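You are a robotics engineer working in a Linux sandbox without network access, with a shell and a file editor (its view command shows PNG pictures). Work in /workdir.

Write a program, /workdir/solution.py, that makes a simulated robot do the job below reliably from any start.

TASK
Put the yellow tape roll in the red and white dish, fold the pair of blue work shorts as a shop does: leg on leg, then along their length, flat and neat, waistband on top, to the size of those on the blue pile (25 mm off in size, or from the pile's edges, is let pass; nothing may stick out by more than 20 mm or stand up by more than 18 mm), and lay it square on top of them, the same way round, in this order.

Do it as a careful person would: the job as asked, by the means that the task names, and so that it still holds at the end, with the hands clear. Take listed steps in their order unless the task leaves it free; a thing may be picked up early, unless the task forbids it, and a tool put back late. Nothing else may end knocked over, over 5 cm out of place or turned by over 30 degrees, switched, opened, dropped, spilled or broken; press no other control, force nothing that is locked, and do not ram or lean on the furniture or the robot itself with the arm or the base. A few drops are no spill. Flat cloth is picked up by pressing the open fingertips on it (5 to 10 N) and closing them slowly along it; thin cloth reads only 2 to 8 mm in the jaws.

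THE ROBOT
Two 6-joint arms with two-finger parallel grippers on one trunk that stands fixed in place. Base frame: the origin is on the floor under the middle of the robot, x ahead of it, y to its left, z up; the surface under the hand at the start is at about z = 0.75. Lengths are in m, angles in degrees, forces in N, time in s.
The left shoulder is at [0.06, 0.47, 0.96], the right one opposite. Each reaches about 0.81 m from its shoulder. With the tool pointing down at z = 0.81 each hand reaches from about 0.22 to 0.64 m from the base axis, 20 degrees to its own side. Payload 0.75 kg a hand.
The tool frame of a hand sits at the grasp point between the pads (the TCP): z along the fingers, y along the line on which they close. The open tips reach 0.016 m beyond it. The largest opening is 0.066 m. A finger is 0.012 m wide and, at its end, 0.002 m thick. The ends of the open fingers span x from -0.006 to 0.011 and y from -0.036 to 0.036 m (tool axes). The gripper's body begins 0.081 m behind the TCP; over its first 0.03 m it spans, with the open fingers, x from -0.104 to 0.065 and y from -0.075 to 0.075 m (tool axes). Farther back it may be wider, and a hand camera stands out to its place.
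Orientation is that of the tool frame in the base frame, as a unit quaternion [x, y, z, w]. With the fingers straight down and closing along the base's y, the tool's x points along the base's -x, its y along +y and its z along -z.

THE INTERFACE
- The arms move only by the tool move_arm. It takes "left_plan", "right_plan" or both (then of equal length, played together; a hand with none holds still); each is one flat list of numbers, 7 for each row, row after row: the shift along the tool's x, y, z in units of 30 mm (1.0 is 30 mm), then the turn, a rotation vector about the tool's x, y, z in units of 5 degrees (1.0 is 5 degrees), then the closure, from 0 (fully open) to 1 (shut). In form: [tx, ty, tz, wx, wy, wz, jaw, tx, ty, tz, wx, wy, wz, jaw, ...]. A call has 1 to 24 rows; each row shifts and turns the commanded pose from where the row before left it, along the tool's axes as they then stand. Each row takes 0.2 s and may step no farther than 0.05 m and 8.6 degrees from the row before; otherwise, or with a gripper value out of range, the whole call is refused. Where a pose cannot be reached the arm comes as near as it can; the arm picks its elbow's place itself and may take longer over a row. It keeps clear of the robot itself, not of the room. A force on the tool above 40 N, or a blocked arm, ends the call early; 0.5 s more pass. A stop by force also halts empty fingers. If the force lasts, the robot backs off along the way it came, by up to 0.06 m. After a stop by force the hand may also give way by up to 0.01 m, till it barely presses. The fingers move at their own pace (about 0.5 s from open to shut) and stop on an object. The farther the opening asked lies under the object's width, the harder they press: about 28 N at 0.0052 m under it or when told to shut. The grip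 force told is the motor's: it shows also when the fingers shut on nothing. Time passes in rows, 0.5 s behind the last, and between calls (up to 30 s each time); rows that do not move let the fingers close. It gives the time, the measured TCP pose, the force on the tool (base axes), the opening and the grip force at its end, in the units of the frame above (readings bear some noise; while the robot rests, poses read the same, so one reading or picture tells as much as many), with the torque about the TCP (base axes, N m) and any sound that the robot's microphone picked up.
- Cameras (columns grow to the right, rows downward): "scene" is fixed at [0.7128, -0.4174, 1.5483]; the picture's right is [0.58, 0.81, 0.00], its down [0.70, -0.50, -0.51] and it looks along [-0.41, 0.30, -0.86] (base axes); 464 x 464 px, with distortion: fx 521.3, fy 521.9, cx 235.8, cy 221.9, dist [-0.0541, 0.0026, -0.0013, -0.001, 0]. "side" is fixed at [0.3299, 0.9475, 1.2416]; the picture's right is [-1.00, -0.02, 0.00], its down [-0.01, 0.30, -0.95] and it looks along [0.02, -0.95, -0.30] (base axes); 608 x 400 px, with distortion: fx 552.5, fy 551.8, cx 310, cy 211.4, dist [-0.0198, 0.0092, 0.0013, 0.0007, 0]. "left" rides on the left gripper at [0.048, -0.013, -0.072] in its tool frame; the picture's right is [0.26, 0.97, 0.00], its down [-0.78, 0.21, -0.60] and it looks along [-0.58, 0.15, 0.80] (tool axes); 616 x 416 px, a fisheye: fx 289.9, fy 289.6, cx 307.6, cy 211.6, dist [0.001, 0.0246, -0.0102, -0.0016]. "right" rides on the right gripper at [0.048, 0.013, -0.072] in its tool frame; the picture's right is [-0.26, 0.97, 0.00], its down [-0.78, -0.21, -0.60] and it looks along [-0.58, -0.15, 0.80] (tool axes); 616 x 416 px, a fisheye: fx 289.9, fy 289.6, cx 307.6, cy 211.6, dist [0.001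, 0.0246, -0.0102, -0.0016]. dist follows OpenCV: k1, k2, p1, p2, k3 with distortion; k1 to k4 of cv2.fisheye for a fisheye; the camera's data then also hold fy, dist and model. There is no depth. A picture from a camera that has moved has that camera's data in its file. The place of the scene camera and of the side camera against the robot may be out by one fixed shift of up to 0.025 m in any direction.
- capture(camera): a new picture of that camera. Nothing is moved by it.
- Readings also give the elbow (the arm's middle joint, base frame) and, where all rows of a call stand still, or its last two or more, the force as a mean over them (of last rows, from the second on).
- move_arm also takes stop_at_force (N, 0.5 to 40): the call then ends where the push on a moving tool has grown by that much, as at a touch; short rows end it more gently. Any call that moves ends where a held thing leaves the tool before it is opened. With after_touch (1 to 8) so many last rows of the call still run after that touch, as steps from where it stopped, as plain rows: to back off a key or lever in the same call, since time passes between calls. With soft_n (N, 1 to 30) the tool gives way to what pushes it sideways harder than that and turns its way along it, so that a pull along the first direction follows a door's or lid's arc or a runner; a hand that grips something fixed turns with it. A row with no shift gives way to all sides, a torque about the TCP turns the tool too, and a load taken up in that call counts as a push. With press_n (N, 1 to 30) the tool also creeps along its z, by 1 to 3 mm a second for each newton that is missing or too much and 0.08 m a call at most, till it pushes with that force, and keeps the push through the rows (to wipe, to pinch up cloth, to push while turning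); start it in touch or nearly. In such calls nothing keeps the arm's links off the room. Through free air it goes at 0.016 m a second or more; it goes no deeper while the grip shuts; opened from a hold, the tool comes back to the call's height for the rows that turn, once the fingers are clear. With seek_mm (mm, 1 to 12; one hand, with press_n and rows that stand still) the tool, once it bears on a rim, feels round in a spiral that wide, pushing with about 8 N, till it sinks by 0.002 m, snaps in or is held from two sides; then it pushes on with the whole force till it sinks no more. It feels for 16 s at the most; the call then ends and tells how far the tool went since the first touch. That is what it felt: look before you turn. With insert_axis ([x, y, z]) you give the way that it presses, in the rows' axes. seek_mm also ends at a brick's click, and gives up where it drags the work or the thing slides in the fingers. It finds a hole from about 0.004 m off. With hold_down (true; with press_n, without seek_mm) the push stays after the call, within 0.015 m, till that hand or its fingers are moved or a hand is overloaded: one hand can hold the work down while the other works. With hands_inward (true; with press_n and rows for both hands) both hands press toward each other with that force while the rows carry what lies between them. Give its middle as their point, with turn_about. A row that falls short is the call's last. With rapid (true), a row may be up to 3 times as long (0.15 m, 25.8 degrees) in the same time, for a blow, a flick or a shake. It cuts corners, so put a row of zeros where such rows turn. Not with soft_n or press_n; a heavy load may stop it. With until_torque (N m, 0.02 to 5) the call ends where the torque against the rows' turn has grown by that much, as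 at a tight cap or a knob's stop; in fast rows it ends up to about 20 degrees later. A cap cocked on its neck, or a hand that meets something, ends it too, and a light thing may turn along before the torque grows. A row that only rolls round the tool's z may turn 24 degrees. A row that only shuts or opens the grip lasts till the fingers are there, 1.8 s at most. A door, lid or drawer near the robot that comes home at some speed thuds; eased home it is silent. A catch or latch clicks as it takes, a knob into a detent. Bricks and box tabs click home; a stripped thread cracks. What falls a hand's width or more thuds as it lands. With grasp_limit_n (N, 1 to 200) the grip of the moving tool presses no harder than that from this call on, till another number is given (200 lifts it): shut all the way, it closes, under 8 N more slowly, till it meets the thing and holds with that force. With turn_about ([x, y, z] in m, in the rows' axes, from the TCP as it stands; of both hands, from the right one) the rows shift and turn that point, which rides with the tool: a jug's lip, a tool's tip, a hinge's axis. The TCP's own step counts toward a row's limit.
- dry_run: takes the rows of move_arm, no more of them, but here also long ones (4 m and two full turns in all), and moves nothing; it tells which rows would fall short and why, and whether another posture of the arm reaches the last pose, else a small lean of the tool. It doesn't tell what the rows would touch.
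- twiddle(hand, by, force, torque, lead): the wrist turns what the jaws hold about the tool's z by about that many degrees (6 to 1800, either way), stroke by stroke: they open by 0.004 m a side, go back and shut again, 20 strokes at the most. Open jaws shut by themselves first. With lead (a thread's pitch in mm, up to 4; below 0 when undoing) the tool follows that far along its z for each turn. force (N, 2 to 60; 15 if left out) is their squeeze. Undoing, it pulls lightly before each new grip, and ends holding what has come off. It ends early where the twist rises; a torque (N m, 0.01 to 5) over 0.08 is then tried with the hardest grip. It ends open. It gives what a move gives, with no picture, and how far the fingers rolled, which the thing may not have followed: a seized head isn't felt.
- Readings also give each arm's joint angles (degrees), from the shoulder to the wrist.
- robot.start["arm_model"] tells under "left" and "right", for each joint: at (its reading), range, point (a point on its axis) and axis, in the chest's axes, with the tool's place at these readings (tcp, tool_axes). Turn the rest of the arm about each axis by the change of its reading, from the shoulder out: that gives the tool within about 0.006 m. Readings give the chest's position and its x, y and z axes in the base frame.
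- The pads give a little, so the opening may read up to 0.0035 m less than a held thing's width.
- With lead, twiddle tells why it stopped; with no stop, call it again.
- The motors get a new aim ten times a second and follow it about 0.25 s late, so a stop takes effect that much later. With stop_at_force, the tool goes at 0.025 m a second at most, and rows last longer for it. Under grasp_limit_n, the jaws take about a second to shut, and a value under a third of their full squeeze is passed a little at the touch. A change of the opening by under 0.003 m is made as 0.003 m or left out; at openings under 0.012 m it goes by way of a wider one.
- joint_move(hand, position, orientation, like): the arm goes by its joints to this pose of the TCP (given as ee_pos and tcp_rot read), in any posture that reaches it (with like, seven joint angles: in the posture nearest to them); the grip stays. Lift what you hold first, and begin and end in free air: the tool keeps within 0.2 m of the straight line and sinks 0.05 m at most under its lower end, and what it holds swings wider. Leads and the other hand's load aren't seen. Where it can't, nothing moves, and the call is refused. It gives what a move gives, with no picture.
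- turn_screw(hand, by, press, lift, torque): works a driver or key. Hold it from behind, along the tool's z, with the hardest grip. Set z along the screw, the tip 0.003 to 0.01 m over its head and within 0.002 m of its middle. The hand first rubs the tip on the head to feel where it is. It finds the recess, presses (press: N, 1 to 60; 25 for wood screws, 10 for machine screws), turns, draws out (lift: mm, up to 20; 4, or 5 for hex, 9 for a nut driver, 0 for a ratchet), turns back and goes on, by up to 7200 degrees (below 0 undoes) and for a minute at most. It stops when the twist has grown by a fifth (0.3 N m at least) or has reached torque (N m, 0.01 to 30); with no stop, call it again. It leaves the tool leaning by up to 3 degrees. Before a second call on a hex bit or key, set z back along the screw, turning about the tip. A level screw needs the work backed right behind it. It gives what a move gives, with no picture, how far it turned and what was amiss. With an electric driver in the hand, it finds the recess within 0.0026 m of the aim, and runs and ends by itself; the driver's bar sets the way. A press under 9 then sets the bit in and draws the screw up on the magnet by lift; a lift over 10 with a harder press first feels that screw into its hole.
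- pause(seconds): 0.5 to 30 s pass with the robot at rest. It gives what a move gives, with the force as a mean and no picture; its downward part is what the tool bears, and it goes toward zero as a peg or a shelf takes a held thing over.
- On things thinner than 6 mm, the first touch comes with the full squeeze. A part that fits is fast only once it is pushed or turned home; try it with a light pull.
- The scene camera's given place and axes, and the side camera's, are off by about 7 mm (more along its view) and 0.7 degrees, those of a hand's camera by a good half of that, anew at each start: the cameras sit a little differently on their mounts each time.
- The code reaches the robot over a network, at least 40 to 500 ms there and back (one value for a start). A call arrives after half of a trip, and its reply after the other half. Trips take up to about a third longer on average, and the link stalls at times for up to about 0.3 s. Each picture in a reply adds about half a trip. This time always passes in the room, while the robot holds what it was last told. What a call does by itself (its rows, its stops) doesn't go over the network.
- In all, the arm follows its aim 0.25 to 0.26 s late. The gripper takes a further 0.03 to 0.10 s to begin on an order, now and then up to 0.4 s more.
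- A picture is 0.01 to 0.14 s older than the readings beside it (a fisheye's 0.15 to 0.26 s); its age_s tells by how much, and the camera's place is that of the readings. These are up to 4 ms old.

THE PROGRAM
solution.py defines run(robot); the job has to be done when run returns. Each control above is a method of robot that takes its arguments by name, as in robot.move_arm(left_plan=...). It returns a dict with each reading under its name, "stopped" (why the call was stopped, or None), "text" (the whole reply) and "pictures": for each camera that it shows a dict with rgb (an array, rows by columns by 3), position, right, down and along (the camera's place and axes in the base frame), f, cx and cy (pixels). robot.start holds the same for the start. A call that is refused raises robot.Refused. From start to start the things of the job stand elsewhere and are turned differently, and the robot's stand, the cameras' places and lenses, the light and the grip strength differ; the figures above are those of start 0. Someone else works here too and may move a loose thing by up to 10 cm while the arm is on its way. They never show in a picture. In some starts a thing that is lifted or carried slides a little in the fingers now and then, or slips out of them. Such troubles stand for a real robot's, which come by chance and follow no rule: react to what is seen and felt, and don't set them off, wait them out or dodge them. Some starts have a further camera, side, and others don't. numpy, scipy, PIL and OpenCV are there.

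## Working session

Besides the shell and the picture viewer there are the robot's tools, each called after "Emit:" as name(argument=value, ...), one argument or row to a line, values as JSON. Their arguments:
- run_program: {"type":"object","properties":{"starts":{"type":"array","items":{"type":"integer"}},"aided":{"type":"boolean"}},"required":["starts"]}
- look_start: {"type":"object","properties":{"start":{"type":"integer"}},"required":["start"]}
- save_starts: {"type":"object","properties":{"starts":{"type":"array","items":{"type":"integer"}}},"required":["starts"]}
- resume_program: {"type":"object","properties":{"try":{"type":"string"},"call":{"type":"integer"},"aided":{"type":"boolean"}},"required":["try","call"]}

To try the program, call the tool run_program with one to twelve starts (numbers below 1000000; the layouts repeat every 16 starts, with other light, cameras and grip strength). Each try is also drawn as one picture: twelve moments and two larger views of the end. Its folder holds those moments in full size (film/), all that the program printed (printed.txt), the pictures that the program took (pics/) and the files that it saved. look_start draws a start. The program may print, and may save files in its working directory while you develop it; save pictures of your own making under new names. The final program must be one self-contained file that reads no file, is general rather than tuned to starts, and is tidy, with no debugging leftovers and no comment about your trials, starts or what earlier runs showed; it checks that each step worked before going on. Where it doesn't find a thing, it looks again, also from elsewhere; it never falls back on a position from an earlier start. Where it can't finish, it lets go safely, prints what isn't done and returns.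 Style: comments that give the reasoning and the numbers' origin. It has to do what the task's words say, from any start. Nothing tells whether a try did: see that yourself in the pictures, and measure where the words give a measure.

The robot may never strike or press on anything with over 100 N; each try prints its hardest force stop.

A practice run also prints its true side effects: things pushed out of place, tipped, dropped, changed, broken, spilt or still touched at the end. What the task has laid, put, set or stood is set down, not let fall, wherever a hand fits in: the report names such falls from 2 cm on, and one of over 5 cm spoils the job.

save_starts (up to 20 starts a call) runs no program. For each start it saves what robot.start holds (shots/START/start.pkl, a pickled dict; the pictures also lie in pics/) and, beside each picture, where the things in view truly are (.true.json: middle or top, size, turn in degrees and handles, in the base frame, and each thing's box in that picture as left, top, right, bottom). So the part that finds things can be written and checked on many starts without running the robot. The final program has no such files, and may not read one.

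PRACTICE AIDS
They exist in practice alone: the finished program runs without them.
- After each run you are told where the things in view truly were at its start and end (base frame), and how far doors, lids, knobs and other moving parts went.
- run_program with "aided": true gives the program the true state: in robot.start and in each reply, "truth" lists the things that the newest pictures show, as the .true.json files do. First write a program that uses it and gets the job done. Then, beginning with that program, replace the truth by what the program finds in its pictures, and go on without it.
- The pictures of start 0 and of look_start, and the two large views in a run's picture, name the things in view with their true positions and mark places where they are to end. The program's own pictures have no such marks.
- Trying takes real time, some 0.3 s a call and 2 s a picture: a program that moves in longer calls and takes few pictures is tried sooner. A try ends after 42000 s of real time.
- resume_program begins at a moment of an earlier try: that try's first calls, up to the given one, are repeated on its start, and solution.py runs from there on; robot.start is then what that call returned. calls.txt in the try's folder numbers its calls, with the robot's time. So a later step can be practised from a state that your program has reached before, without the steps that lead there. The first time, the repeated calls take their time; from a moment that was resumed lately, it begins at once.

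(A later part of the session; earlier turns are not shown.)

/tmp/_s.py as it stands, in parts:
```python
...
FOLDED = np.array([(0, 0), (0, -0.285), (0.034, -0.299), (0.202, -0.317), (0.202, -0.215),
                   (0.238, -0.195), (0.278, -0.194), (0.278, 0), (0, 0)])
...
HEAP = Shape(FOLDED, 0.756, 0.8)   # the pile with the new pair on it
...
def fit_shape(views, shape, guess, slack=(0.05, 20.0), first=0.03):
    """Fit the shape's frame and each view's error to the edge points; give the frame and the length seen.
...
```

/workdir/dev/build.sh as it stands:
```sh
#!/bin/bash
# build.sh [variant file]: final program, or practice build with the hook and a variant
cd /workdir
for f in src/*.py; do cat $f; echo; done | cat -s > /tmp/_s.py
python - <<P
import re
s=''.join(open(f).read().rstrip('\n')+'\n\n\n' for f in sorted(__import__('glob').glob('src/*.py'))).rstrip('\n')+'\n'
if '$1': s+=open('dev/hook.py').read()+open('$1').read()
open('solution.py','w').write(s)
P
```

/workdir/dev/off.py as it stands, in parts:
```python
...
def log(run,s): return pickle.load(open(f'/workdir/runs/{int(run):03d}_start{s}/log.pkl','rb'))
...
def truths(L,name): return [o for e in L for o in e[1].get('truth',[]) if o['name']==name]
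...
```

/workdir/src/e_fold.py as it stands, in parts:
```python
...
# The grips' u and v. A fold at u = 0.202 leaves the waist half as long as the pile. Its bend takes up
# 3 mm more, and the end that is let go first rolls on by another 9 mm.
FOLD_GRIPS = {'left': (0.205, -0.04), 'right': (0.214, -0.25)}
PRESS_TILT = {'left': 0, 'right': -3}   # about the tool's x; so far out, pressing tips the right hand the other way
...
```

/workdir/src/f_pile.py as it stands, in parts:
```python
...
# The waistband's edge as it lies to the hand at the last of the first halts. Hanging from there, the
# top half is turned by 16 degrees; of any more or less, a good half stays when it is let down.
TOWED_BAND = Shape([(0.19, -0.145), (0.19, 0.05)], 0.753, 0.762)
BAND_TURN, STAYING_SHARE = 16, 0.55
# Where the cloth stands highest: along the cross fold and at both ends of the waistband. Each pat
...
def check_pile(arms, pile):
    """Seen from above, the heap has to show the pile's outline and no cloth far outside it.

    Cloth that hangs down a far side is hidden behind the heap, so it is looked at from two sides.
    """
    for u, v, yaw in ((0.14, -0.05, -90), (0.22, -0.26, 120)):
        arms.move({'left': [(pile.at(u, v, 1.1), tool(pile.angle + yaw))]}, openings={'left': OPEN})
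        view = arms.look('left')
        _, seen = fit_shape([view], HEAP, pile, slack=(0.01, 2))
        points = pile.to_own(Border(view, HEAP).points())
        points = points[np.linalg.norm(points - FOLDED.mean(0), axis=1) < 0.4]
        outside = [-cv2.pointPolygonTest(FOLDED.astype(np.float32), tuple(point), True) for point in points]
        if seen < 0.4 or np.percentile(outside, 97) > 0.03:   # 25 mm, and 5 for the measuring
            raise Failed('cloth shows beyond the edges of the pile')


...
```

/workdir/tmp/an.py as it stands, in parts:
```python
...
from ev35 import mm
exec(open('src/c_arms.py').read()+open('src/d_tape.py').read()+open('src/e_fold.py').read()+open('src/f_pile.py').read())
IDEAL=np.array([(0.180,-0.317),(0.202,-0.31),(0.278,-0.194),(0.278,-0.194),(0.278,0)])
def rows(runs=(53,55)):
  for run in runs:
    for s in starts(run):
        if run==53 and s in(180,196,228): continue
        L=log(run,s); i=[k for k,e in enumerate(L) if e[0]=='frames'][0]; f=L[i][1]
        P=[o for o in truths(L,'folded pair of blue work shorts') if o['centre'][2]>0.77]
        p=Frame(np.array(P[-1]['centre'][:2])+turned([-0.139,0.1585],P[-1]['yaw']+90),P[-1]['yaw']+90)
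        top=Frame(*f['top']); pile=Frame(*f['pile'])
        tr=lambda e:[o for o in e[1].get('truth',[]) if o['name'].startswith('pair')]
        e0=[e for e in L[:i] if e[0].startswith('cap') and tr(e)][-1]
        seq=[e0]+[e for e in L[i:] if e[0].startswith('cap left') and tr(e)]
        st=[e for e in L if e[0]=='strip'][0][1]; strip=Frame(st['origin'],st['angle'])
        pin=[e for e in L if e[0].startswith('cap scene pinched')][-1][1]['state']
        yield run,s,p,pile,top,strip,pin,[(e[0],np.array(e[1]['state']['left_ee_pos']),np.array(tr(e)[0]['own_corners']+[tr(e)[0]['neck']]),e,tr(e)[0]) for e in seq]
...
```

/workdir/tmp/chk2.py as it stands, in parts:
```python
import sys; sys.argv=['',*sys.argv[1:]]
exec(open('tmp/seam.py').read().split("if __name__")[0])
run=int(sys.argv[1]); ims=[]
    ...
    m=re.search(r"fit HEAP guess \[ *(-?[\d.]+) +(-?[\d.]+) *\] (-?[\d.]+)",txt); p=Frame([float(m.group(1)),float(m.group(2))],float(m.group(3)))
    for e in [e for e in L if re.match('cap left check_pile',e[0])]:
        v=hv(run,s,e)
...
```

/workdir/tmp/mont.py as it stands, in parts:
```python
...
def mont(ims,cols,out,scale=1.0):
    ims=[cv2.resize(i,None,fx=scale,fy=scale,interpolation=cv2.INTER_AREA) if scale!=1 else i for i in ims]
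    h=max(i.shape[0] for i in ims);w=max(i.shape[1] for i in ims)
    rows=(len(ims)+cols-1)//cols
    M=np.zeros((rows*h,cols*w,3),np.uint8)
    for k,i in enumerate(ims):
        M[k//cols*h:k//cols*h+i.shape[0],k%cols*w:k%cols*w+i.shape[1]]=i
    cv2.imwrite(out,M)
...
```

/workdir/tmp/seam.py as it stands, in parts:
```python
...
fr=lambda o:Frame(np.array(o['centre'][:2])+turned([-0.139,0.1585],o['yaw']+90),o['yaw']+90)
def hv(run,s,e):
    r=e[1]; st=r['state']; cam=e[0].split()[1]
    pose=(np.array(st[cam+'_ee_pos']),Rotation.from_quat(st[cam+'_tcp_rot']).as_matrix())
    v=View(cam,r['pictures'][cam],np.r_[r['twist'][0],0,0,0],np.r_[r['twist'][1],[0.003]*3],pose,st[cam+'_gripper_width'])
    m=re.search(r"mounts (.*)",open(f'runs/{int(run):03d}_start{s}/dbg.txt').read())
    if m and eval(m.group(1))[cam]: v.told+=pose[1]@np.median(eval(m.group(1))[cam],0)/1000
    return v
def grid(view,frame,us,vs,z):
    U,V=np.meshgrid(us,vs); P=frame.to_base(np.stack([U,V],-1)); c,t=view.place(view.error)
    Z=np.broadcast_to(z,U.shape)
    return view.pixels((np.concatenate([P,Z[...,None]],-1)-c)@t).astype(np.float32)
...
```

```bash
cd /workdir; cat src/d_tape.py; cat tmp/ev52.py | head -20; cat tmp/ev35.py | head -30; cat tmp/top44.py
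```

```text
# ---------------------------------------------------------------- looking round

PILE_VIEW = (np.array([0.38, 0.56, 1.13]), tool(-90))


def level_view(view):
    """Fit the spread shorts in one view, which tells the camera's tilt; give their frame and the length seen."""
    anywhere = Frame((0.26, 0), 0)   # in front of the robot, the hem nearer than the waistband
    doubt = view.doubt
    found = fit_shape([view], SHORTS, search_shape([view], SHORTS, anywhere, 0.2, 24), slack=(0.15, 20), first=0.06)
    view.doubt = doubt   # the same edges are to be fitted once more
    return found


def survey(arms, left, right):
    """Find the spread shorts from both sides, and by them each camera's error."""
    for scale in np.array([(1, 1, 1), (1, 0.7, 1), (1, 0.5, 1)]):
        arms.move({'left': [(left * scale, tool(-90))], 'right': [(right * scale, tool(90))]},
                  openings=dict.fromkeys(HANDS, OPEN))
        views = [arms.look(hand) for hand in HANDS]
        # Hands twisted against each other see the shorts 0.1 m apart, too far for one fit to begin with.
        (one, other), seen = zip(*map(level_view, views))
        if min(seen) > 0.8:   # a third of the outline
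            break
    else:
        raise Failed('the shorts are not to be seen lying spread out')
    shorts, _ = fit_shape(views, SHORTS, Frame((one.origin + other.origin) / 2, (one.angle + other.angle) / 2), first=0.05)
    scene = arms.look('scene')
    if fit_shape([scene], SHORTS, shorts, slack=(0.001, 0.1))[1] > 0.6:
        views.append(scene)
    for view in views:
        arms.learn(view)
    return shorts


def find_pile(arms):
    """The pile stands beside the shorts, where only the left hand gets."""
    for aside in ((0, 0, 0), (0.08, 0, 0), (0, -0.12, 0)):
        arms.move({'left': [(PILE_VIEW[0] + aside, PILE_VIEW[1])]}, openings={'left': OPEN})
        views = [arms.look('left')]
        pile, seen = fit_shape(views, PILE, search_shape(views, PILE, Frame((0.28, 0.66), 0), 0.15, 24))
        if seen > 0.45:
            return pile
    raise Failed('the pile is not to be seen')


# ---------------------------------------------------------------- the tape roll

TAPE_GRIP = TABLE + 0.008   # the fingertips' height, a little under the middle of the roll
TAPE_OPENING = 0.042        # puts one finger in the middle of the hole
TAPE_RELEASE = 0.021        # 3.5 mm on each side of the roll's wall


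def over(place, height):
    """The right hand's pose with its fingertips at that height, astride the far wall of a roll there.

    The roll is only 4 mm narrower than the open jaws, so it is taken by its wall. The jaws close
    along x, which keeps them off the shorts beside it.
    """
    point = xyz(np.add(place, (np.mean(TAPE_RADII), 0)), height)
    return tips_at(point, reaching('right', point + TIP * UP, tool(90))[1])


def locate(arms, finder, name, near, reach):
    """Look for a thing from here, then with the fixed camera, then from higher up and from aside."""
    place = finder(arms.look('right'), near, reach)
    if place is None:
        place = finder(arms.look('scene'), near, reach)
    for aside in ((0, -0.04), (-0.06, -0.1), (0.08, 0.04)):
        if place is None:
            spot = np.maximum(np.add(near, aside), (0.27, -0.52))
            arms.move({'right': [raised(arms.pose('right'), 0.02), over(spot, 0.97)]})
            place = finder(arms.look('right'), near, max(reach, 0.25))
    if place is None:
        raise Failed(f'the {name} is not to be seen')
    return place


def holds_tape(arms):
    return 0.008 < arms.width('right') < 0.02   # the wall is 14 mm thick


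def pick_tape(arms, tape):
    """Come down on the roll, looking again each time, since it may be moved meanwhile."""
    hover = TABLE + 0.05
    for height in (hover + 0.05, hover, hover, hover, hover):
        arms.move({'right': [over(tape, height)]}, openings={'right': TAPE_OPENING})
        tape = locate(arms, find_tape, 'tape roll', tape, 0.13)
        if np.linalg.norm(over(tape, hover)[0] - arms.place('right')) < 0.016:
            break
    arms.move({'right': [over(tape, TABLE + 0.032)]})
    arms.settle({'right': over(tape, TABLE + 0.032)}, 0.003)
    grasp = over(tape, TAPE_GRIP)
    arms.move({'right': [grasp]}, touching=True, stop_at_force=15)
    too_high = arms.place('right')[2] - grasp[0][2]
    if too_high > 0.007:   # a finger has come down on the roll
        return False
    if too_high < -0.003:   # tips so low would meet the dish before the roll does
        arms.settle({'right': grasp}, 0.003)
    arms.shut(['right'])
    return holds_tape(arms)


def set_tape_down(arms, dish):
    """Carry the roll just over the dish's rim and set it on the dish's floor."""
    under_tips = arms.place('right')[2] - TIP - TABLE
    height = DISH_RIM + 0.013 + under_tips
    arms.move({'right': [raised(arms.pose('right'), DISH_RIM + 0.013 - TABLE)]}, speed=0.12)
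    for _ in range(4):
        if not holds_tape(arms):
            return
        arms.move({'right': [over(dish, height)]}, speed=0.15)
        dish = locate(arms, find_dish, 'dish', dish, 0.13)
        if np.linalg.norm(over(dish, height)[0] - arms.place('right')) < 0.025:
            break
    floor = DISH_FLOOR + under_tips
    arms.move({'right': [over(dish, height), over(dish, floor + 0.013)]}, speed=0.12)
    arms.move({'right': [over(dish, floor - 0.002)]}, touching=True, stop_at_force=10)
    # The dish's wall rises right beside the roll, so the hand gives way as the outer finger opens.
    arms.move({'right': [over(dish - (0.003, 0), floor + 0.003)]}, openings={'right': TAPE_RELEASE}, touching=True)


def put_tape_in_dish(arms):
    middle = np.array([0.42, -0.38])   # of the free part of the table to the right of the shorts
    arms.move({'right': [over(middle - (0.02, 0.04), 1.0)]})
    tape = locate(arms, find_tape, 'tape roll', middle, 0.3)
    dish = locate(arms, find_dish, 'dish', middle, 0.3)
    for _ in range(5):
        if pick_tape(arms, tape):
            set_tape_down(arms, dish)
        arms.move({'right': [raised(arms.pose('right'), 0.06), over(dish + (0.04, -0.03), 0.96)]},
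                  openings={'right': max(arms.opening['right'], TAPE_RELEASE)})
        dish = locate(arms, find_dish, 'dish', dish, 0.15)
        tape = locate(arms, find_tape, 'tape roll', dish, 0.35)
        if np.linalg.norm(tape - dish) < DISH_RADIUS - TAPE_RADII[1]:
            return
    raise Failed('the tape roll did not get into the dish')

import sys; sys.path.insert(0,'tmp')
from ev35 import *
D52={192:[(0.337,0.551,0.79),(0.381,0.367,0.778),(0.413,0.38,0.787),(0.494,0.501,0.786),(0.485,0.485,0.795),(0.492,0.68,0.798),(0.358,0.531,-88)],
193:[(0.378,0.532,0.788),(0.425,0.38,0.751),(0.462,0.384,0.752),(0.518,0.472,0.753),(0.513,0.457,0.77),(0.533,0.648,0.78),(0.35,0.545,-87)],
194:[(0.363,0.529,0.79),(0.427,0.362,0.783),(0.449,0.351,0.764),(0.529,0.481,0.782),(0.495,0.489,0.802),(0.496,0.675,0.785),(0.368,0.515,-85)],
195:[(0.375,0.533,0.79),(0.43,0.352,0.783),(0.447,0.363,0.787),(0.548,0.497,0.785),(0.525,0.476,0.789),(0.525,0.669,0.796),(0.395,0.513,-87)],
196:[(0.383,0.537,0.792),(0.393,0.345,0.756),(0.516,0.47,0.751),(0.562,0.588,0.751),(0.463,0.412,0.797),(0.468,0.505,0.795),(0.386,0.521,-89)],
197:[(0.343,0.554,0.79),(0.406,0.373,0.774),(0.444,0.391,0.785),(0.504,0.519,0.787),(0.487,0.514,0.796),(0.473,0.707,0.792),(0.363,0.531,-84)],
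198:[(0.365,0.564,0.79),(0.428,0.375,0.788),(0.459,0.394,0.78),(0.513,0.517,0.785),(0.507,0.51,0.796),(0.503,0.705,0.797),(0.373,0.54,-89)],
199:[(0.337,0.576,0.79),(0.387,0.386,0.783),(0.418,0.405,0.792),(0.493,0.536,0.785),(0.486,0.521,0.793),(0.481,0.715,0.796),(0.353,0.547,-89)],
200:[(0.402,0.544,0.79),(0.454,0.369,0.785),(0.478,0.374,0.787),(0.564,0.478,0.786),(0.545,0.478,0.799),(0.561,0.672,0.79),(0.421,0.521,-91)],
201:[(0.343,0.574,0.79),(0.414,0.4,0.783),(0.432,0.412,0.788),(0.505,0.53,0.786),(0.485,0.507,0.793),(0.492,0.701,0.8),(0.362,0.539,-89)],
202:[(0.439,0.542,0.791),(0.497,0.374,0.784),(0.531,0.379,0.789),(0.587,0.467,0.787),(0.567,0.463,0.796),(0.6,0.652,0.801),(0.463,0.52,-90)],
203:[(0.413,0.593,0.79),(0.477,0.423,0.783),(0.511,0.432,0.784),(0.566,0.527,0.784),(0.546,0.527,0.796),(0.561,0.721,0.792),(0.423,0.557,-86)]}
if __name__=='__main__': report(D52)
import sys; sys.path.insert(0,'dev'); sys.path.insert(0,'tmp')
from off import *
mm=lambda a:np.round(np.array(a)*1000).astype(int).tolist()
P0=[(0.358,0.531,-88),(0.389,0.516,-90),(0.372,0.513,-86),(0.395,0.512,-87),(0.386,0.521,-89),(0.364,0.53,-84),(0.373,0.54,-89),(0.353,0.547,-89),(0.421,0.521,-91),(0.362,0.539,-89),(0.463,0.52,-90),(0.454,0.536,-94),(0.376,0.515,-90),(0.385,0.527,-88),(0.49,0.53,-84),(0.442,0.519,-85)]
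fr=lambda p:Frame(np.array(p[:2])+turned([-0.139,0.1585],p[2]+90),p[2]+90)
# start: middle, hemL, hemR, waistR, waistL, neck, top pair
D={104:[(0.384,0.565,0.79),(0.433,0.383,0.784),(0.463,0.402,0.787),(0.545,0.503,0.786),(0.529,0.503,0.797),(0.54,0.697,0.791),(0.403,0.534,-88)],
105:[(0.344,0.566,0.79),(0.402,0.392,0.783),(0.418,0.39,0.787),(0.501,0.509,0.787),(0.487,0.51,0.797),(0.497,0.702,0.787),(0.362,0.539,-89)],
106:[(0.453,0.538,0.791),(0.511,0.362,0.783),(0.541,0.366,0.78),(0.599,0.467,0.787),(0.575,0.468,0.8),(0.604,0.659,0.798),(0.463,0.52,-90)],
107:[(0.437,0.555,0.79),(0.481,0.369,0.788),(0.509,0.381,0.786),(0.595,0.497,0.785),(0.576,0.49,0.793),(0.594,0.68,0.794),(0.454,0.536,-94)],
114:[(0.35,0.537,0.79),(0.408,0.376,0.784),(0.442,0.372,0.787),(0.522,0.483,0.787),(0.497,0.492,0.803),(0.499,0.678,0.787),(0.372,0.513,-86)],
118:[(0.32,0.589,0.79),(0.381,0.41,0.796),(0.424,0.441,0.788),(0.476,0.545,0.785),(0.461,0.522,0.794),(0.462,0.716,0.798),(0.342,0.557,-84)],
125:[(0.335,0.572,0.79),(0.406,0.397,0.788),(0.435,0.417,0.786),(0.49,0.526,0.786),(0.485,0.519,0.796),(0.478,0.713,0.798),(0.356,0.545,-83)],
129:[(0.379,0.539,0.79),(0.446,0.362,0.781),(0.474,0.39,0.782),(0.535,0.488,0.784),(0.524,0.474,0.791),(0.528,0.667,0.793),(0.389,0.516,-90)],
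140:[(0.362,0.539,0.79),(0.421,0.354,0.782),(0.459,0.387,0.787),(0.51,0.483,0.784),(0.511,0.471,0.795),(0.513,0.665,0.793),(0.376,0.515,-90)],
144:[(0.339,0.556,0.79),(0.387,0.371,0.776),(0.411,0.382,0.793),(0.498,0.506,0.785),(0.486,0.504,0.797),(0.483,0.699,0.791),(0.358,0.531,-88)],
151:[(0.331,0.567,0.79),(0.368,0.382,0.78),(0.409,0.399,0.791),(0.49,0.517,0.785),(0.482,0.507,0.794),(0.485,0.701,0.801),(0.351,0.548,-89)],
190:[(0.47,0.567,0.79),(0.53,0.369,0.788),(0.564,0.399,0.788),(0.622,0.537,0.785),(0.615,0.512,0.79),(0.607,0.706,0.799),(0.489,0.53,-84)]}
def report(D):
    for s,d in D.items():
        p=fr(d[-1]); own=lambda q:mm(np.r_[p.to_own(q[:2]),q[2]-0.782])
        print(s,'L%d'%(s%16),'drag',mm(np.linalg.norm(np.subtract(d[-1][:2],P0[s%16][:2]))),'mid',own(d[0])[:2],'hem',own(d[1]),own(d[2]),'waist',own(d[3]),own(d[4]),'neck',own(d[5]))
if __name__=='__main__': report(D)
# top-down views of the last left picture, fitted to the heap, with true marks
import sys,glob,json; sys.path.insert(0,'dev'); sys.path.insert(0,'tmp')
from off import *
from mont import mont
from ev35 import fr,D
from ev44 import D44
def load(path):
    p=json.load(open(path[:-4]+'.json')); p['rgb']=cv2.imread(path)[...,::-1].copy(); return p
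def hand_view(path,cam='left',opening=OPEN):
    p=load(path); s=1 if cam=='left' else -1
    C=np.array([[0.26*s,0.97,0],[-0.78,0.21*s,-0.6],[-0.58,0.15*s,0.8]]); U,_,Vt=np.linalg.svd(np.array([p['right'],p['down'],p['along']]).T@C); A=U@Vt
    return View(cam,p,np.zeros(6),[np.radians(4)]*3+[0.004]*3,(np.array(p['position'])-A@[0.048,-0.013*s,-0.072],A),opening),p
def top(run,s,d,z=0.79):
    p=fr(d[-1]); v,pic=hand_view(sorted(glob.glob('runs/%03d_start%d/pics/*left.png'%(run,s)))[-1])
    fit_shape([v],HEAP,p,slack=(0.001,0.1))
    us=np.arange(0.34,-0.06,-0.001); vs=np.arange(0.05,-0.37,-0.001)
    U,V=np.meshgrid(us,vs,indexing='ij'); xy=p.to_base(np.stack([U,V],-1).reshape(-1,2)).reshape(*U.shape,2)
    c,t=v.place(v.error); px=v.pixels((np.dstack([xy,np.full(U.shape,z)])-c)@t).astype(np.float32)
    im=cv2.remap(pic['rgb'][...,::-1].copy(),px[...,0],px[...,1],cv2.INTER_CUBIC)
    im=np.clip(255*(im/255.)**0.7*1.15,0,255).astype(np.uint8)
    to=lambda q:(int((0.05-q[1])*1000),int((0.34-q[0])*1000))
    cv2.rectangle(im,to((0,0)),to((0.278,-0.317)),(0,255,255),1)
    for q in d[1:6]: cv2.circle(im,to(p.to_own(q[:2])),2,(0,0,255),-1)
    cv2.putText(im,'%d'%s,(3,14),0,0.5,(255,255,255),1)
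    return im
if __name__=='__main__': mont([top(44,s,d) for s,d in D44.items()],4,'tmp/m.png')
```

```bash
cd /workdir; python3 - <<'E'
import re
p='src/f_pile.py'; t=open(p).read()
t=t.replace("top half is turned by 16 degrees; of any more or less, a good half stays when it is let down.","top half is turned by 14 degrees; of any more or less, half stays when it is let down.")
t=t.replace("BAND_TURN, STAYING_SHARE = 16, 0.55","BAND_TURN, STAYING_SHARE = 14, 0.5")
t=t.replace("if seen < 0.4 or np.percentile","if seen < 0.3 or np.percentile")
open(p,'w').write(t)
p='src/e_fold.py'; t=open(p).read()
t=t.replace("rolls on by another 9 mm.","rolls on by another 6 mm.").replace("'right': (0.214, -0.25)","'right': (0.211, -0.25)")
open(p,'w').write(t)
E
ls runs/056_start202/pics | tail -5; ls runs/056_start202/film | tail -4; cat tmp/mont.py
```

```text
188_left.png
194_left.json
194_left.png
195_left.json
195_left.png
08_151s.png
09_171s.png
10_213s.png
11_245s.png
import sys,cv2,numpy as np
def mont(ims,cols,out,scale=1.0):
    ims=[cv2.resize(i,None,fx=scale,fy=scale,interpolation=cv2.INTER_AREA) if scale!=1 else i for i in ims]
    h=max(i.shape[0] for i in ims);w=max(i.shape[1] for i in ims)
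    rows=(len(ims)+cols-1)//cols
    M=np.zeros((rows*h,cols*w,3),np.uint8)
    for k,i in enumerate(ims):
        M[k//cols*h:k//cols*h+i.shape[0],k%cols*w:k%cols*w+i.shape[1]]=i
    cv2.imwrite(out,M)
if __name__=='__main__':
    out=sys.argv[1];cols=int(sys.argv[2]);sc=float(sys.argv[3])
    mont([cv2.imread(f) for f in sys.argv[4:]],cols,out,sc)
```

```bash
cd /workdir; cat > tmp/top56.py <<'E'
import sys,re; sys.argv=['',*sys.argv[1:]]
exec(open('tmp/seam.py').read().split("if __name__")[0])
run=int(sys.argv[1]); ims=[]
for s in map(int,sys.argv[2:]):
    L=log(run,s)
    P=[o for o in truths(L,'folded pair of blue work shorts') if o['centre'][2]>0.77]; p=fr(P[-1])
    for e in [e for e in L if re.match('cap left check_pile',e[0])]:
        v=hv(run,s,e); fit_shape([v],HEAP,p,slack=(0.001,0.1))
        us=np.arange(0.34,-0.06,-0.001); vs=np.arange(0.05,-0.37,-0.001)
        px=grid(v,p,us,vs,0.788).transpose(1,0,2).copy()
        im=cv2.remap(np.asarray(e[1]['pictures']['left']['rgb'])[...,::-1].copy(),px[...,0],px[...,1],cv2.INTER_CUBIC)
        im=np.clip(255*(im/255.)**0.7*1.15,0,255).astype(np.uint8)
        to=lambda q:(int((0.05-q[1])*1000),int((0.34-q[0])*1000))
        cv2.polylines(im,[np.array([to(q) for q in FOLDED])],False,(0,255,255),1)
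        cv2.putText(im,'%d'%s,(3,14),0,0.5,(255,255,255),1); ims.append(im)
mont(ims,4,'tmp/m.png')
E
python3 tmp/top56.py 56 121 202 203 159
```

```text
(no output)
```

View /workdir/tmp/m.png

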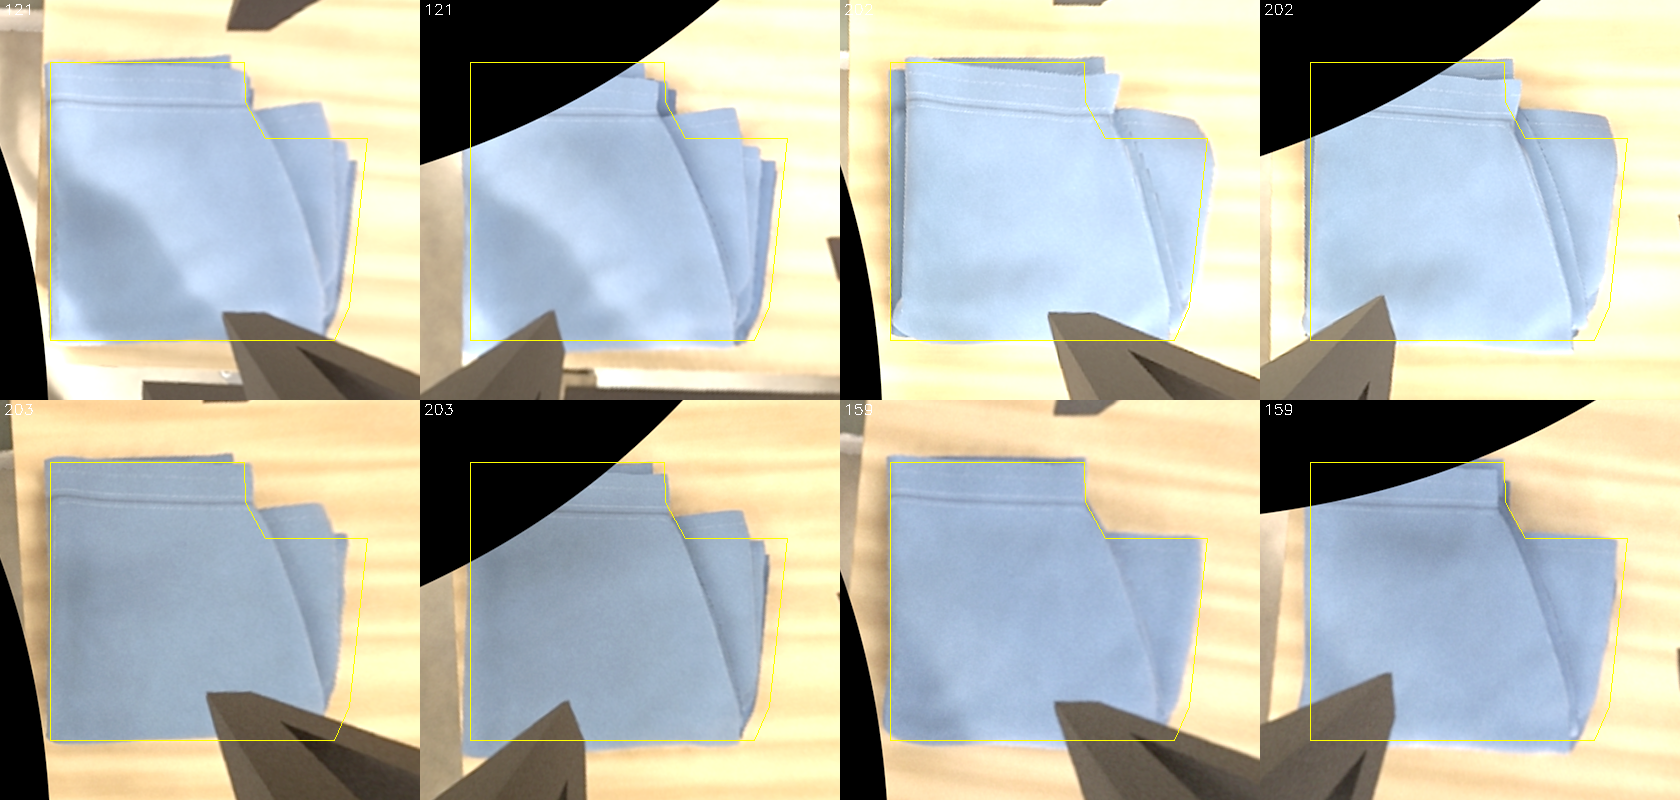

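```bash
cd /workdir; sed -i "s/rolls on by another 6 mm/rolls on by another 5 mm/; s/'right': (0.211, -0.25)/'right': (0.21, -0.25)/" src/e_fold.py; dev/build.sh; python3 dev/mock.py 0 2>&1 | tail -3; wc -l solution.py; grep -n -i "dbg\|snap(\|truth\|pickle\|open(" solution.py | head; python3 -m pyflakes solution.py 2>/dev/null | head; cp solution.py tmp/solution_057.py; rm -rf tmp/src_057; cp -r src tmp/src_057
```

```text
clamp:666 hands starts [0] e.g. 0.049
lift:689 hands starts [0] e.g. 0.039
carry:1111 hands starts [0] e.g. 0.048
1294 solution.py
```

Emit:
run_program(
  starts=[160,161,162,164,165,166,167,168,169,170,171,172],
)

```text
start 160: the program ran to its end; ended at 222 s after 161 calls; force stops 0; side effects: none; picture: runs/057_start160/film.png
truly, at the start (base frame, m): yellow tape roll middle [0.468, -0.373, 0.759], turned -129.0 degrees; pocket dish top [0.302, -0.403, 0.758], turned -93.0 degrees; pair of blue work shorts middle [0.461, 0.02, 0.753], its own corners (two of the hem, then the upper outer ends) [[0.223, 0.337, 0.756], [0.223, -0.297, 0.756], [0.703, -0.178, 0.757], [0.702, 0.215, 0.761]], the middle of its top edge [0.703, 0.02, 0.752], 100% lying open; red and white dish middle [0.302, -0.403, 0.767], turned -93.0 degrees
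truly, at the end (base frame, m): yellow tape roll middle [0.293, -0.404, 0.767], turned -126.0 degrees; pocket dish top [0.302, -0.403, 0.758], turned -93.0 degrees; pair of blue work shorts middle [0.343, 0.557, 0.79], its own corners (two of the hem, then the upper outer ends) [[0.386, 0.369, 0.775], [0.434, 0.387, 0.777], [0.505, 0.531, 0.784], [0.49, 0.52, 0.793]], the middle of its top edge [0.475, 0.712, 0.796], 33% lying open; folded pair of blue work shorts middle [0.353, 0.534, 0.774], turned -88.0 degrees; folded pair of blue work shorts middle [0.352, 0.525, 0.758], turned -91.0 degrees; red and white dish middle [0.302, -0.403, 0.767], turned -93.0 degrees
The tape roll is in the dish and the shorts lie folded on the pile.

start 161: the program ran to its end; ended at 205 s after 157 calls; force stops 0; side effects: none; picture: runs/057_start161/film.png
truly, at the start (base frame, m): yellow tape roll middle [0.492, -0.317, 0.759], turned -62.0 degrees; pocket dish top [0.304, -0.387, 0.758], turned -103.0 degrees; pair of blue work shorts middle [0.461, 0.02, 0.753], its own corners (two of the hem, then the upper outer ends) [[0.223, 0.337, 0.756], [0.223, -0.297, 0.756], [0.703, -0.178, 0.757], [0.702, 0.214, 0.761]], the middle of its top edge [0.703, 0.02, 0.752], 100% lying open; red and white dish middle [0.304, -0.387, 0.767], turned -103.0 degrees
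truly, at the end (base frame, m): yellow tape roll middle [0.296, -0.391, 0.767], turned -51.0 degrees; pocket dish top [0.304, -0.387, 0.758], turned -103.0 degrees; pair of blue work shorts middle [0.362, 0.548, 0.79], its own corners (two of the hem, then the upper outer ends) [[0.426, 0.374, 0.784], [0.438, 0.378, 0.787], [0.518, 0.488, 0.786], [0.506, 0.484, 0.795]], the middle of its top edge [0.514, 0.679, 0.793], 31% lying open; folded pair of blue work shorts middle [0.384, 0.52, 0.774], turned -89.0 degrees; folded pair of blue work shorts middle [0.383, 0.511, 0.758], turned -93.0 degrees; red and white dish middle [0.304, -0.387, 0.767], turned -103.0 degrees
The tape roll is in the dish and the shorts lie folded on the pile.

start 162: the program ran to its end; ended at 270 s after 167 calls; force stops 0; side effects: none; picture: runs/057_start162/film.png
truly, at the start (base frame, m): yellow tape roll middle [0.426, -0.334, 0.759], turned -81.0 degrees; pocket dish top [0.293, -0.393, 0.758], turned -81.0 degrees; pair of blue work shorts middle [0.461, 0.02, 0.753], its own corners (two of the hem, then the upper outer ends) [[0.223, 0.337, 0.756], [0.223, -0.297, 0.756], [0.703, -0.178, 0.757], [0.702, 0.215, 0.761]], the middle of its top edge [0.703, 0.02, 0.752], 100% lying open; red and white dish middle [0.293, -0.393, 0.767], turned -81.0 degrees
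truly, at the end (base frame, m): yellow tape roll middle [0.289, -0.393, 0.767], turned -79.0 degrees; pocket dish top [0.293, -0.393, 0.758], turned -81.0 degrees; pair of blue work shorts middle [0.36, 0.534, 0.79], its own corners (two of the hem, then the upper outer ends) [[0.434, 0.371, 0.783], [0.449, 0.359, 0.78], [0.523, 0.482, 0.786], [0.503, 0.494, 0.797]], the middle of its top edge [0.501, 0.679, 0.785], 32% lying open; folded pair of blue work shorts middle [0.372, 0.513, 0.774], turned -86.0 degrees; folded pair of blue work shorts middle [0.367, 0.506, 0.758], turned -88.0 degrees; red and white dish middle [0.293, -0.393, 0.767], turned -81.0 degrees
The tape roll is in the dish and the shorts lie folded on the pile.

start 164: the program ran to its end; ended at 221 s after 158 calls; force stops 0; side effects: none; picture: runs/057_start164/film.png
truly, at the start (base frame, m): yellow tape roll middle [0.529, -0.353, 0.759], turned -111.0 degrees; pocket dish top [0.298, -0.395, 0.758], turned -80.0 degrees; pair of blue work shorts middle [0.461, 0.02, 0.753], its own corners (two of the hem, then the upper outer ends) [[0.223, 0.337, 0.756], [0.223, -0.297, 0.756], [0.703, -0.178, 0.757], [0.702, 0.215, 0.761]], the middle of its top edge [0.703, 0.02, 0.752], 100% lying open; red and white dish middle [0.298, -0.395, 0.767], turned -80.0 degrees
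truly, at the end (base frame, m): yellow tape roll middle [0.289, -0.397, 0.767], turned -101.0 degrees; pocket dish top [0.298, -0.395, 0.758], turned -80.0 degrees; pair of blue work shorts middle [0.374, 0.539, 0.79], its own corners (two of the hem, then the upper outer ends) [[0.406, 0.354, 0.766], [0.46, 0.375, 0.785], [0.535, 0.494, 0.783], [0.524, 0.488, 0.8]], the middle of its top edge [0.516, 0.683, 0.793], 33% lying open; folded pair of blue work shorts middle [0.386, 0.521, 0.774], turned -89.0 degrees; folded pair of blue work shorts middle [0.381, 0.515, 0.758], turned -91.0 degrees; red and white dish middle [0.298, -0.395, 0.767], turned -80.0 degrees
The tape roll is in the dish and the shorts lie folded on the pile.

start 165: the program ran to its end; ended at 249 s after 175 calls; force stops 0; side effects: none; picture: runs/057_start165/film.png
truly, at the start (base frame, m): yellow tape roll middle [0.545, -0.309, 0.759], turned -59.0 degrees; pocket dish top [0.271, -0.401, 0.758], turned -105.0 degrees; pair of blue work shorts middle [0.461, 0.02, 0.753], its own corners (two of the hem, then the upper outer ends) [[0.223, 0.337, 0.756], [0.223, -0.297, 0.756], [0.703, -0.178, 0.757], [0.702, 0.215, 0.761]], the middle of its top edge [0.703, 0.02, 0.752], 100% lying open; red and white dish middle [0.271, -0.401, 0.767], turned -105.0 degrees
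truly, at the end (base frame, m): yellow tape roll middle [0.266, -0.402, 0.767], turned -52.0 degrees; pocket dish top [0.271, -0.401, 0.758], turned -105.0 degrees; pair of blue work shorts middle [0.352, 0.558, 0.79], its own corners (two of the hem, then the upper outer ends) [[0.43, 0.372, 0.779], [0.443, 0.384, 0.783], [0.509, 0.54, 0.784], [0.504, 0.517, 0.79]], the middle of its top edge [0.479, 0.711, 0.797], 33% lying open; folded pair of blue work shorts middle [0.364, 0.53, 0.774], turned -84.0 degrees; folded pair of blue work shorts middle [0.359, 0.524, 0.758], turned -86.0 degrees
The tape roll is in the dish and the shorts lie folded on the pile.

start 166: the program ran to its end; ended at 209 s after 153 calls; force stops 0; side effects: none; picture: runs/057_start166/film.png
truly, at the start (base frame, m): yellow tape roll middle [0.515, -0.305, 0.759], turned -96.0 degrees; pocket dish top [0.28, -0.403, 0.758], turned -98.0 degrees; pair of blue work shorts middle [0.461, 0.02, 0.753], its own corners (two of the hem, then the upper outer ends) [[0.223, 0.337, 0.756], [0.223, -0.297, 0.756], [0.703, -0.178, 0.757], [0.702, 0.215, 0.761]], the middle of its top edge [0.703, 0.02, 0.752], 100% lying open; red and white dish middle [0.28, -0.403, 0.767], turned -98.0 degrees
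truly, at the end (base frame, m): yellow tape roll middle [0.274, -0.406, 0.767], turned -100.0 degrees; pocket dish top [0.28, -0.403, 0.758], turned -98.0 degrees; pair of blue work shorts middle [0.362, 0.567, 0.789], its own corners (two of the hem, then the upper outer ends) [[0.423, 0.413, 0.751], [0.458, 0.42, 0.752], [0.508, 0.526, 0.754], [0.499, 0.505, 0.775]], the middle of its top edge [0.5, 0.699, 0.787], 31% lying open; folded pair of blue work shorts middle [0.331, 0.567, 0.774], turned -85.0 degrees; folded pair of blue work shorts middle [0.353, 0.544, 0.758], turned -91.0 degrees; red and white dish middle [0.28, -0.403, 0.767], turned -98.0 degrees
Not done: laying them square on the pile. Reason: cloth shows beyond the edges of the pile.

start 167: the program ran to its end; ended at 231 s after 163 calls; force stops 0; side effects: none; picture: runs/057_start167/film.png
truly, at the start (base frame, m): yellow tape roll middle [0.46, -0.39, 0.759], turned -86.0 degrees; pocket dish top [0.28, -0.411, 0.758], turned -102.0 degrees; pair of blue work shorts middle [0.461, 0.02, 0.753], its own corners (two of the hem, then the upper outer ends) [[0.223, 0.337, 0.756], [0.223, -0.297, 0.756], [0.703, -0.178, 0.757], [0.702, 0.214, 0.761]], the middle of its top edge [0.703, 0.02, 0.752], 100% lying open; red and white dish middle [0.28, -0.411, 0.767], turned -102.0 degrees
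truly, at the end (base frame, m): yellow tape roll middle [0.274, -0.415, 0.767], turned -76.0 degrees; pocket dish top [0.28, -0.411, 0.758], turned -102.0 degrees; pair of blue work shorts middle [0.336, 0.588, 0.79], its own corners (two of the hem, then the upper outer ends) [[0.385, 0.405, 0.784], [0.414, 0.412, 0.792], [0.494, 0.536, 0.786], [0.485, 0.538, 0.796]], the middle of its top edge [0.485, 0.729, 0.788], 32% lying open; folded pair of blue work shorts middle [0.353, 0.547, 0.774], turned -89.0 degrees; folded pair of blue work shorts middle [0.347, 0.541, 0.758], turned -92.0 degrees
The tape roll is in the dish and the shorts lie folded on the pile.

start 168: the program ran to its end; ended at 238 s after 158 calls; force stops 0; side effects: none; picture: runs/057_start168/film.png
truly, at the start (base frame, m): yellow tape roll middle [0.447, -0.381, 0.759], turned -121.0 degrees; pocket dish top [0.267, -0.413, 0.758], turned -102.0 degrees; pair of blue work shorts middle [0.461, 0.02, 0.753], its own corners (two of the hem, then the upper outer ends) [[0.223, 0.337, 0.756], [0.223, -0.297, 0.756], [0.703, -0.178, 0.757], [0.702, 0.215, 0.761]], the middle of its top edge [0.703, 0.02, 0.752], 100% lying open; red and white dish middle [0.267, -0.413, 0.767], turned -102.0 degrees
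truly, at the end (base frame, m): yellow tape roll middle [0.262, -0.415, 0.767], turned -113.0 degrees; pocket dish top [0.267, -0.413, 0.758], turned -102.0 degrees; pair of blue work shorts middle [0.405, 0.543, 0.79], its own corners (two of the hem, then the upper outer ends) [[0.457, 0.359, 0.782], [0.485, 0.376, 0.786], [0.565, 0.488, 0.785], [0.546, 0.469, 0.788]], the middle of its top edge [0.561, 0.663, 0.795], 33% lying open; folded pair of blue work shorts middle [0.421, 0.521, 0.774], turned -91.0 degrees; folded pair of blue work shorts middle [0.416, 0.515, 0.758], turned -94.0 degrees
The tape roll is in the dish and the shorts lie folded on the pile.

start 169: the program ran to its end; ended at 307 s after 182 calls; force stops 0; side effects: none; picture: runs/057_start169/film.png
truly, at the start (base frame, m): yellow tape roll middle [0.459, -0.309, 0.759], turned -74.0 degrees; pocket dish top [0.3, -0.409, 0.758], turned -96.0 degrees; pair of blue work shorts middle [0.461, 0.02, 0.753], its own corners (two of the hem, then the upper outer ends) [[0.223, 0.337, 0.756], [0.223, -0.297, 0.756], [0.703, -0.178, 0.757], [0.702, 0.214, 0.761]], the middle of its top edge [0.703, 0.02, 0.752], 100% lying open; red and white dish middle [0.3, -0.409, 0.767], turned -96.0 degrees
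truly, at the end (base frame, m): yellow tape roll middle [0.297, -0.409, 0.767], turned -73.0 degrees; pocket dish top [0.3, -0.409, 0.758], turned -96.0 degrees; pair of blue work shorts middle [0.34, 0.562, 0.79], its own corners (two of the hem, then the upper outer ends) [[0.391, 0.382, 0.783], [0.41, 0.382, 0.786], [0.501, 0.507, 0.785], [0.492, 0.509, 0.798]], the middle of its top edge [0.49, 0.703, 0.788], 32% lying open; folded pair of blue work shorts middle [0.362, 0.539, 0.774], turned -89.0 degrees; folded pair of blue work shorts middle [0.356, 0.532, 0.758], turned -92.0 degrees; red and white dish middle [0.3, -0.409, 0.767], turned -96.0 degrees
The tape roll is in the dish and the shorts lie folded on the pile.

start 170: the program ran to its end; ended at 217 s after 156 calls; force stops 0; side effects: none; picture: runs/057_start170/film.png
truly, at the start (base frame, m): yellow tape roll middle [0.472, -0.365, 0.759], turned -118.0 degrees; pocket dish top [0.277, -0.418, 0.758], turned -84.0 degrees; pair of blue work shorts middle [0.461, 0.02, 0.753], its own corners (two of the hem, then the upper outer ends) [[0.223, 0.337, 0.756], [0.223, -0.297, 0.756], [0.703, -0.178, 0.757], [0.702, 0.215, 0.761]], the middle of its top edge [0.703, 0.02, 0.752], 100% lying open; red and white dish middle [0.277, -0.418, 0.767], turned -84.0 degrees
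truly, at the end (base frame, m): yellow tape roll middle [0.271, -0.423, 0.767], turned -112.0 degrees; pocket dish top [0.277, -0.418, 0.758], turned -84.0 degrees; pair of blue work shorts middle [0.46, 0.535, 0.791], its own corners (two of the hem, then the upper outer ends) [[0.521, 0.365, 0.779], [0.547, 0.367, 0.772], [0.606, 0.456, 0.783], [0.588, 0.477, 0.807]], the middle of its top edge [0.609, 0.655, 0.79], 31% lying open; folded pair of blue work shorts middle [0.463, 0.52, 0.774], turned -90.0 degrees; folded pair of blue work shorts middle [0.457, 0.514, 0.758], turned -92.0 degrees
The tape roll is in the dish and the shorts lie folded on the pile.

start 171: the program ran to its end; ended at 211 s after 157 calls; force stops 0; side effects: none; picture: runs/057_start171/film.png
truly, at the start (base frame, m): yellow tape roll middle [0.499, -0.321, 0.759], turned -73.0 degrees; pocket dish top [0.301, -0.389, 0.758], turned -126.0 degrees; pair of blue work shorts middle [0.461, 0.02, 0.753], its own corners (two of the hem, then the upper outer ends) [[0.223, 0.337, 0.756], [0.223, -0.297, 0.756], [0.703, -0.178, 0.757], [0.702, 0.214, 0.761]], the middle of its top edge [0.703, 0.02, 0.752], 100% lying open; red and white dish middle [0.301, -0.389, 0.767], turned -126.0 degrees
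truly, at the end (base frame, m): yellow tape roll middle [0.293, -0.391, 0.767], turned -65.0 degrees; pocket dish top [0.301, -0.389, 0.758], turned -126.0 degrees; pair of blue work shorts middle [0.437, 0.557, 0.79], its own corners (two of the hem, then the upper outer ends) [[0.471, 0.371, 0.779], [0.503, 0.385, 0.786], [0.591, 0.493, 0.785], [0.578, 0.484, 0.792]], the middle of its top edge [0.599, 0.675, 0.794], 33% lying open; folded pair of blue work shorts middle [0.454, 0.536, 0.774], turned -94.0 degrees; folded pair of blue work shorts middle [0.448, 0.53, 0.758], turned -96.0 degrees; red and white dish middle [0.301, -0.389, 0.767], turned -126.0 degrees
The tape roll is in the dish and the shorts lie folded on the pile.

start 172: the program ran to its end; ended at 212 s after 159 calls; force stops 0; side effects: none; picture: runs/057_start172/film.png
truly, at the start (base frame, m): yellow tape roll middle [0.495, -0.334, 0.759], turned -98.0 degrees; pocket dish top [0.279, -0.415, 0.758], turned -112.0 degrees; pair of blue work shorts middle [0.461, 0.02, 0.753], its own corners (two of the hem, then the upper outer ends) [[0.223, 0.337, 0.756], [0.223, -0.297, 0.756], [0.703, -0.178, 0.757], [0.702, 0.214, 0.761]], the middle of its top edge [0.703, 0.02, 0.752], 100% lying open; red and white dish middle [0.279, -0.415, 0.767], turned -112.0 degrees
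truly, at the end (base frame, m): yellow tape roll middle [0.269, -0.418, 0.767], turned -87.0 degrees; pocket dish top [0.278, -0.415, 0.758], turned -113.0 degrees; pair of blue work shorts middle [0.358, 0.539, 0.79], its own corners (two of the hem, then the upper outer ends) [[0.407, 0.352, 0.781], [0.437, 0.369, 0.789], [0.516, 0.49, 0.785], [0.507, 0.471, 0.793]], the middle of its top edge [0.513, 0.667, 0.793], 33% lying open; folded pair of blue work shorts middle [0.376, 0.515, 0.774], turned -90.0 degrees; folded pair of blue work shorts middle [0.371, 0.509, 0.758], turned -93.0 degrees
The tape roll is in the dish and the shorts lie folded on the pile.
```

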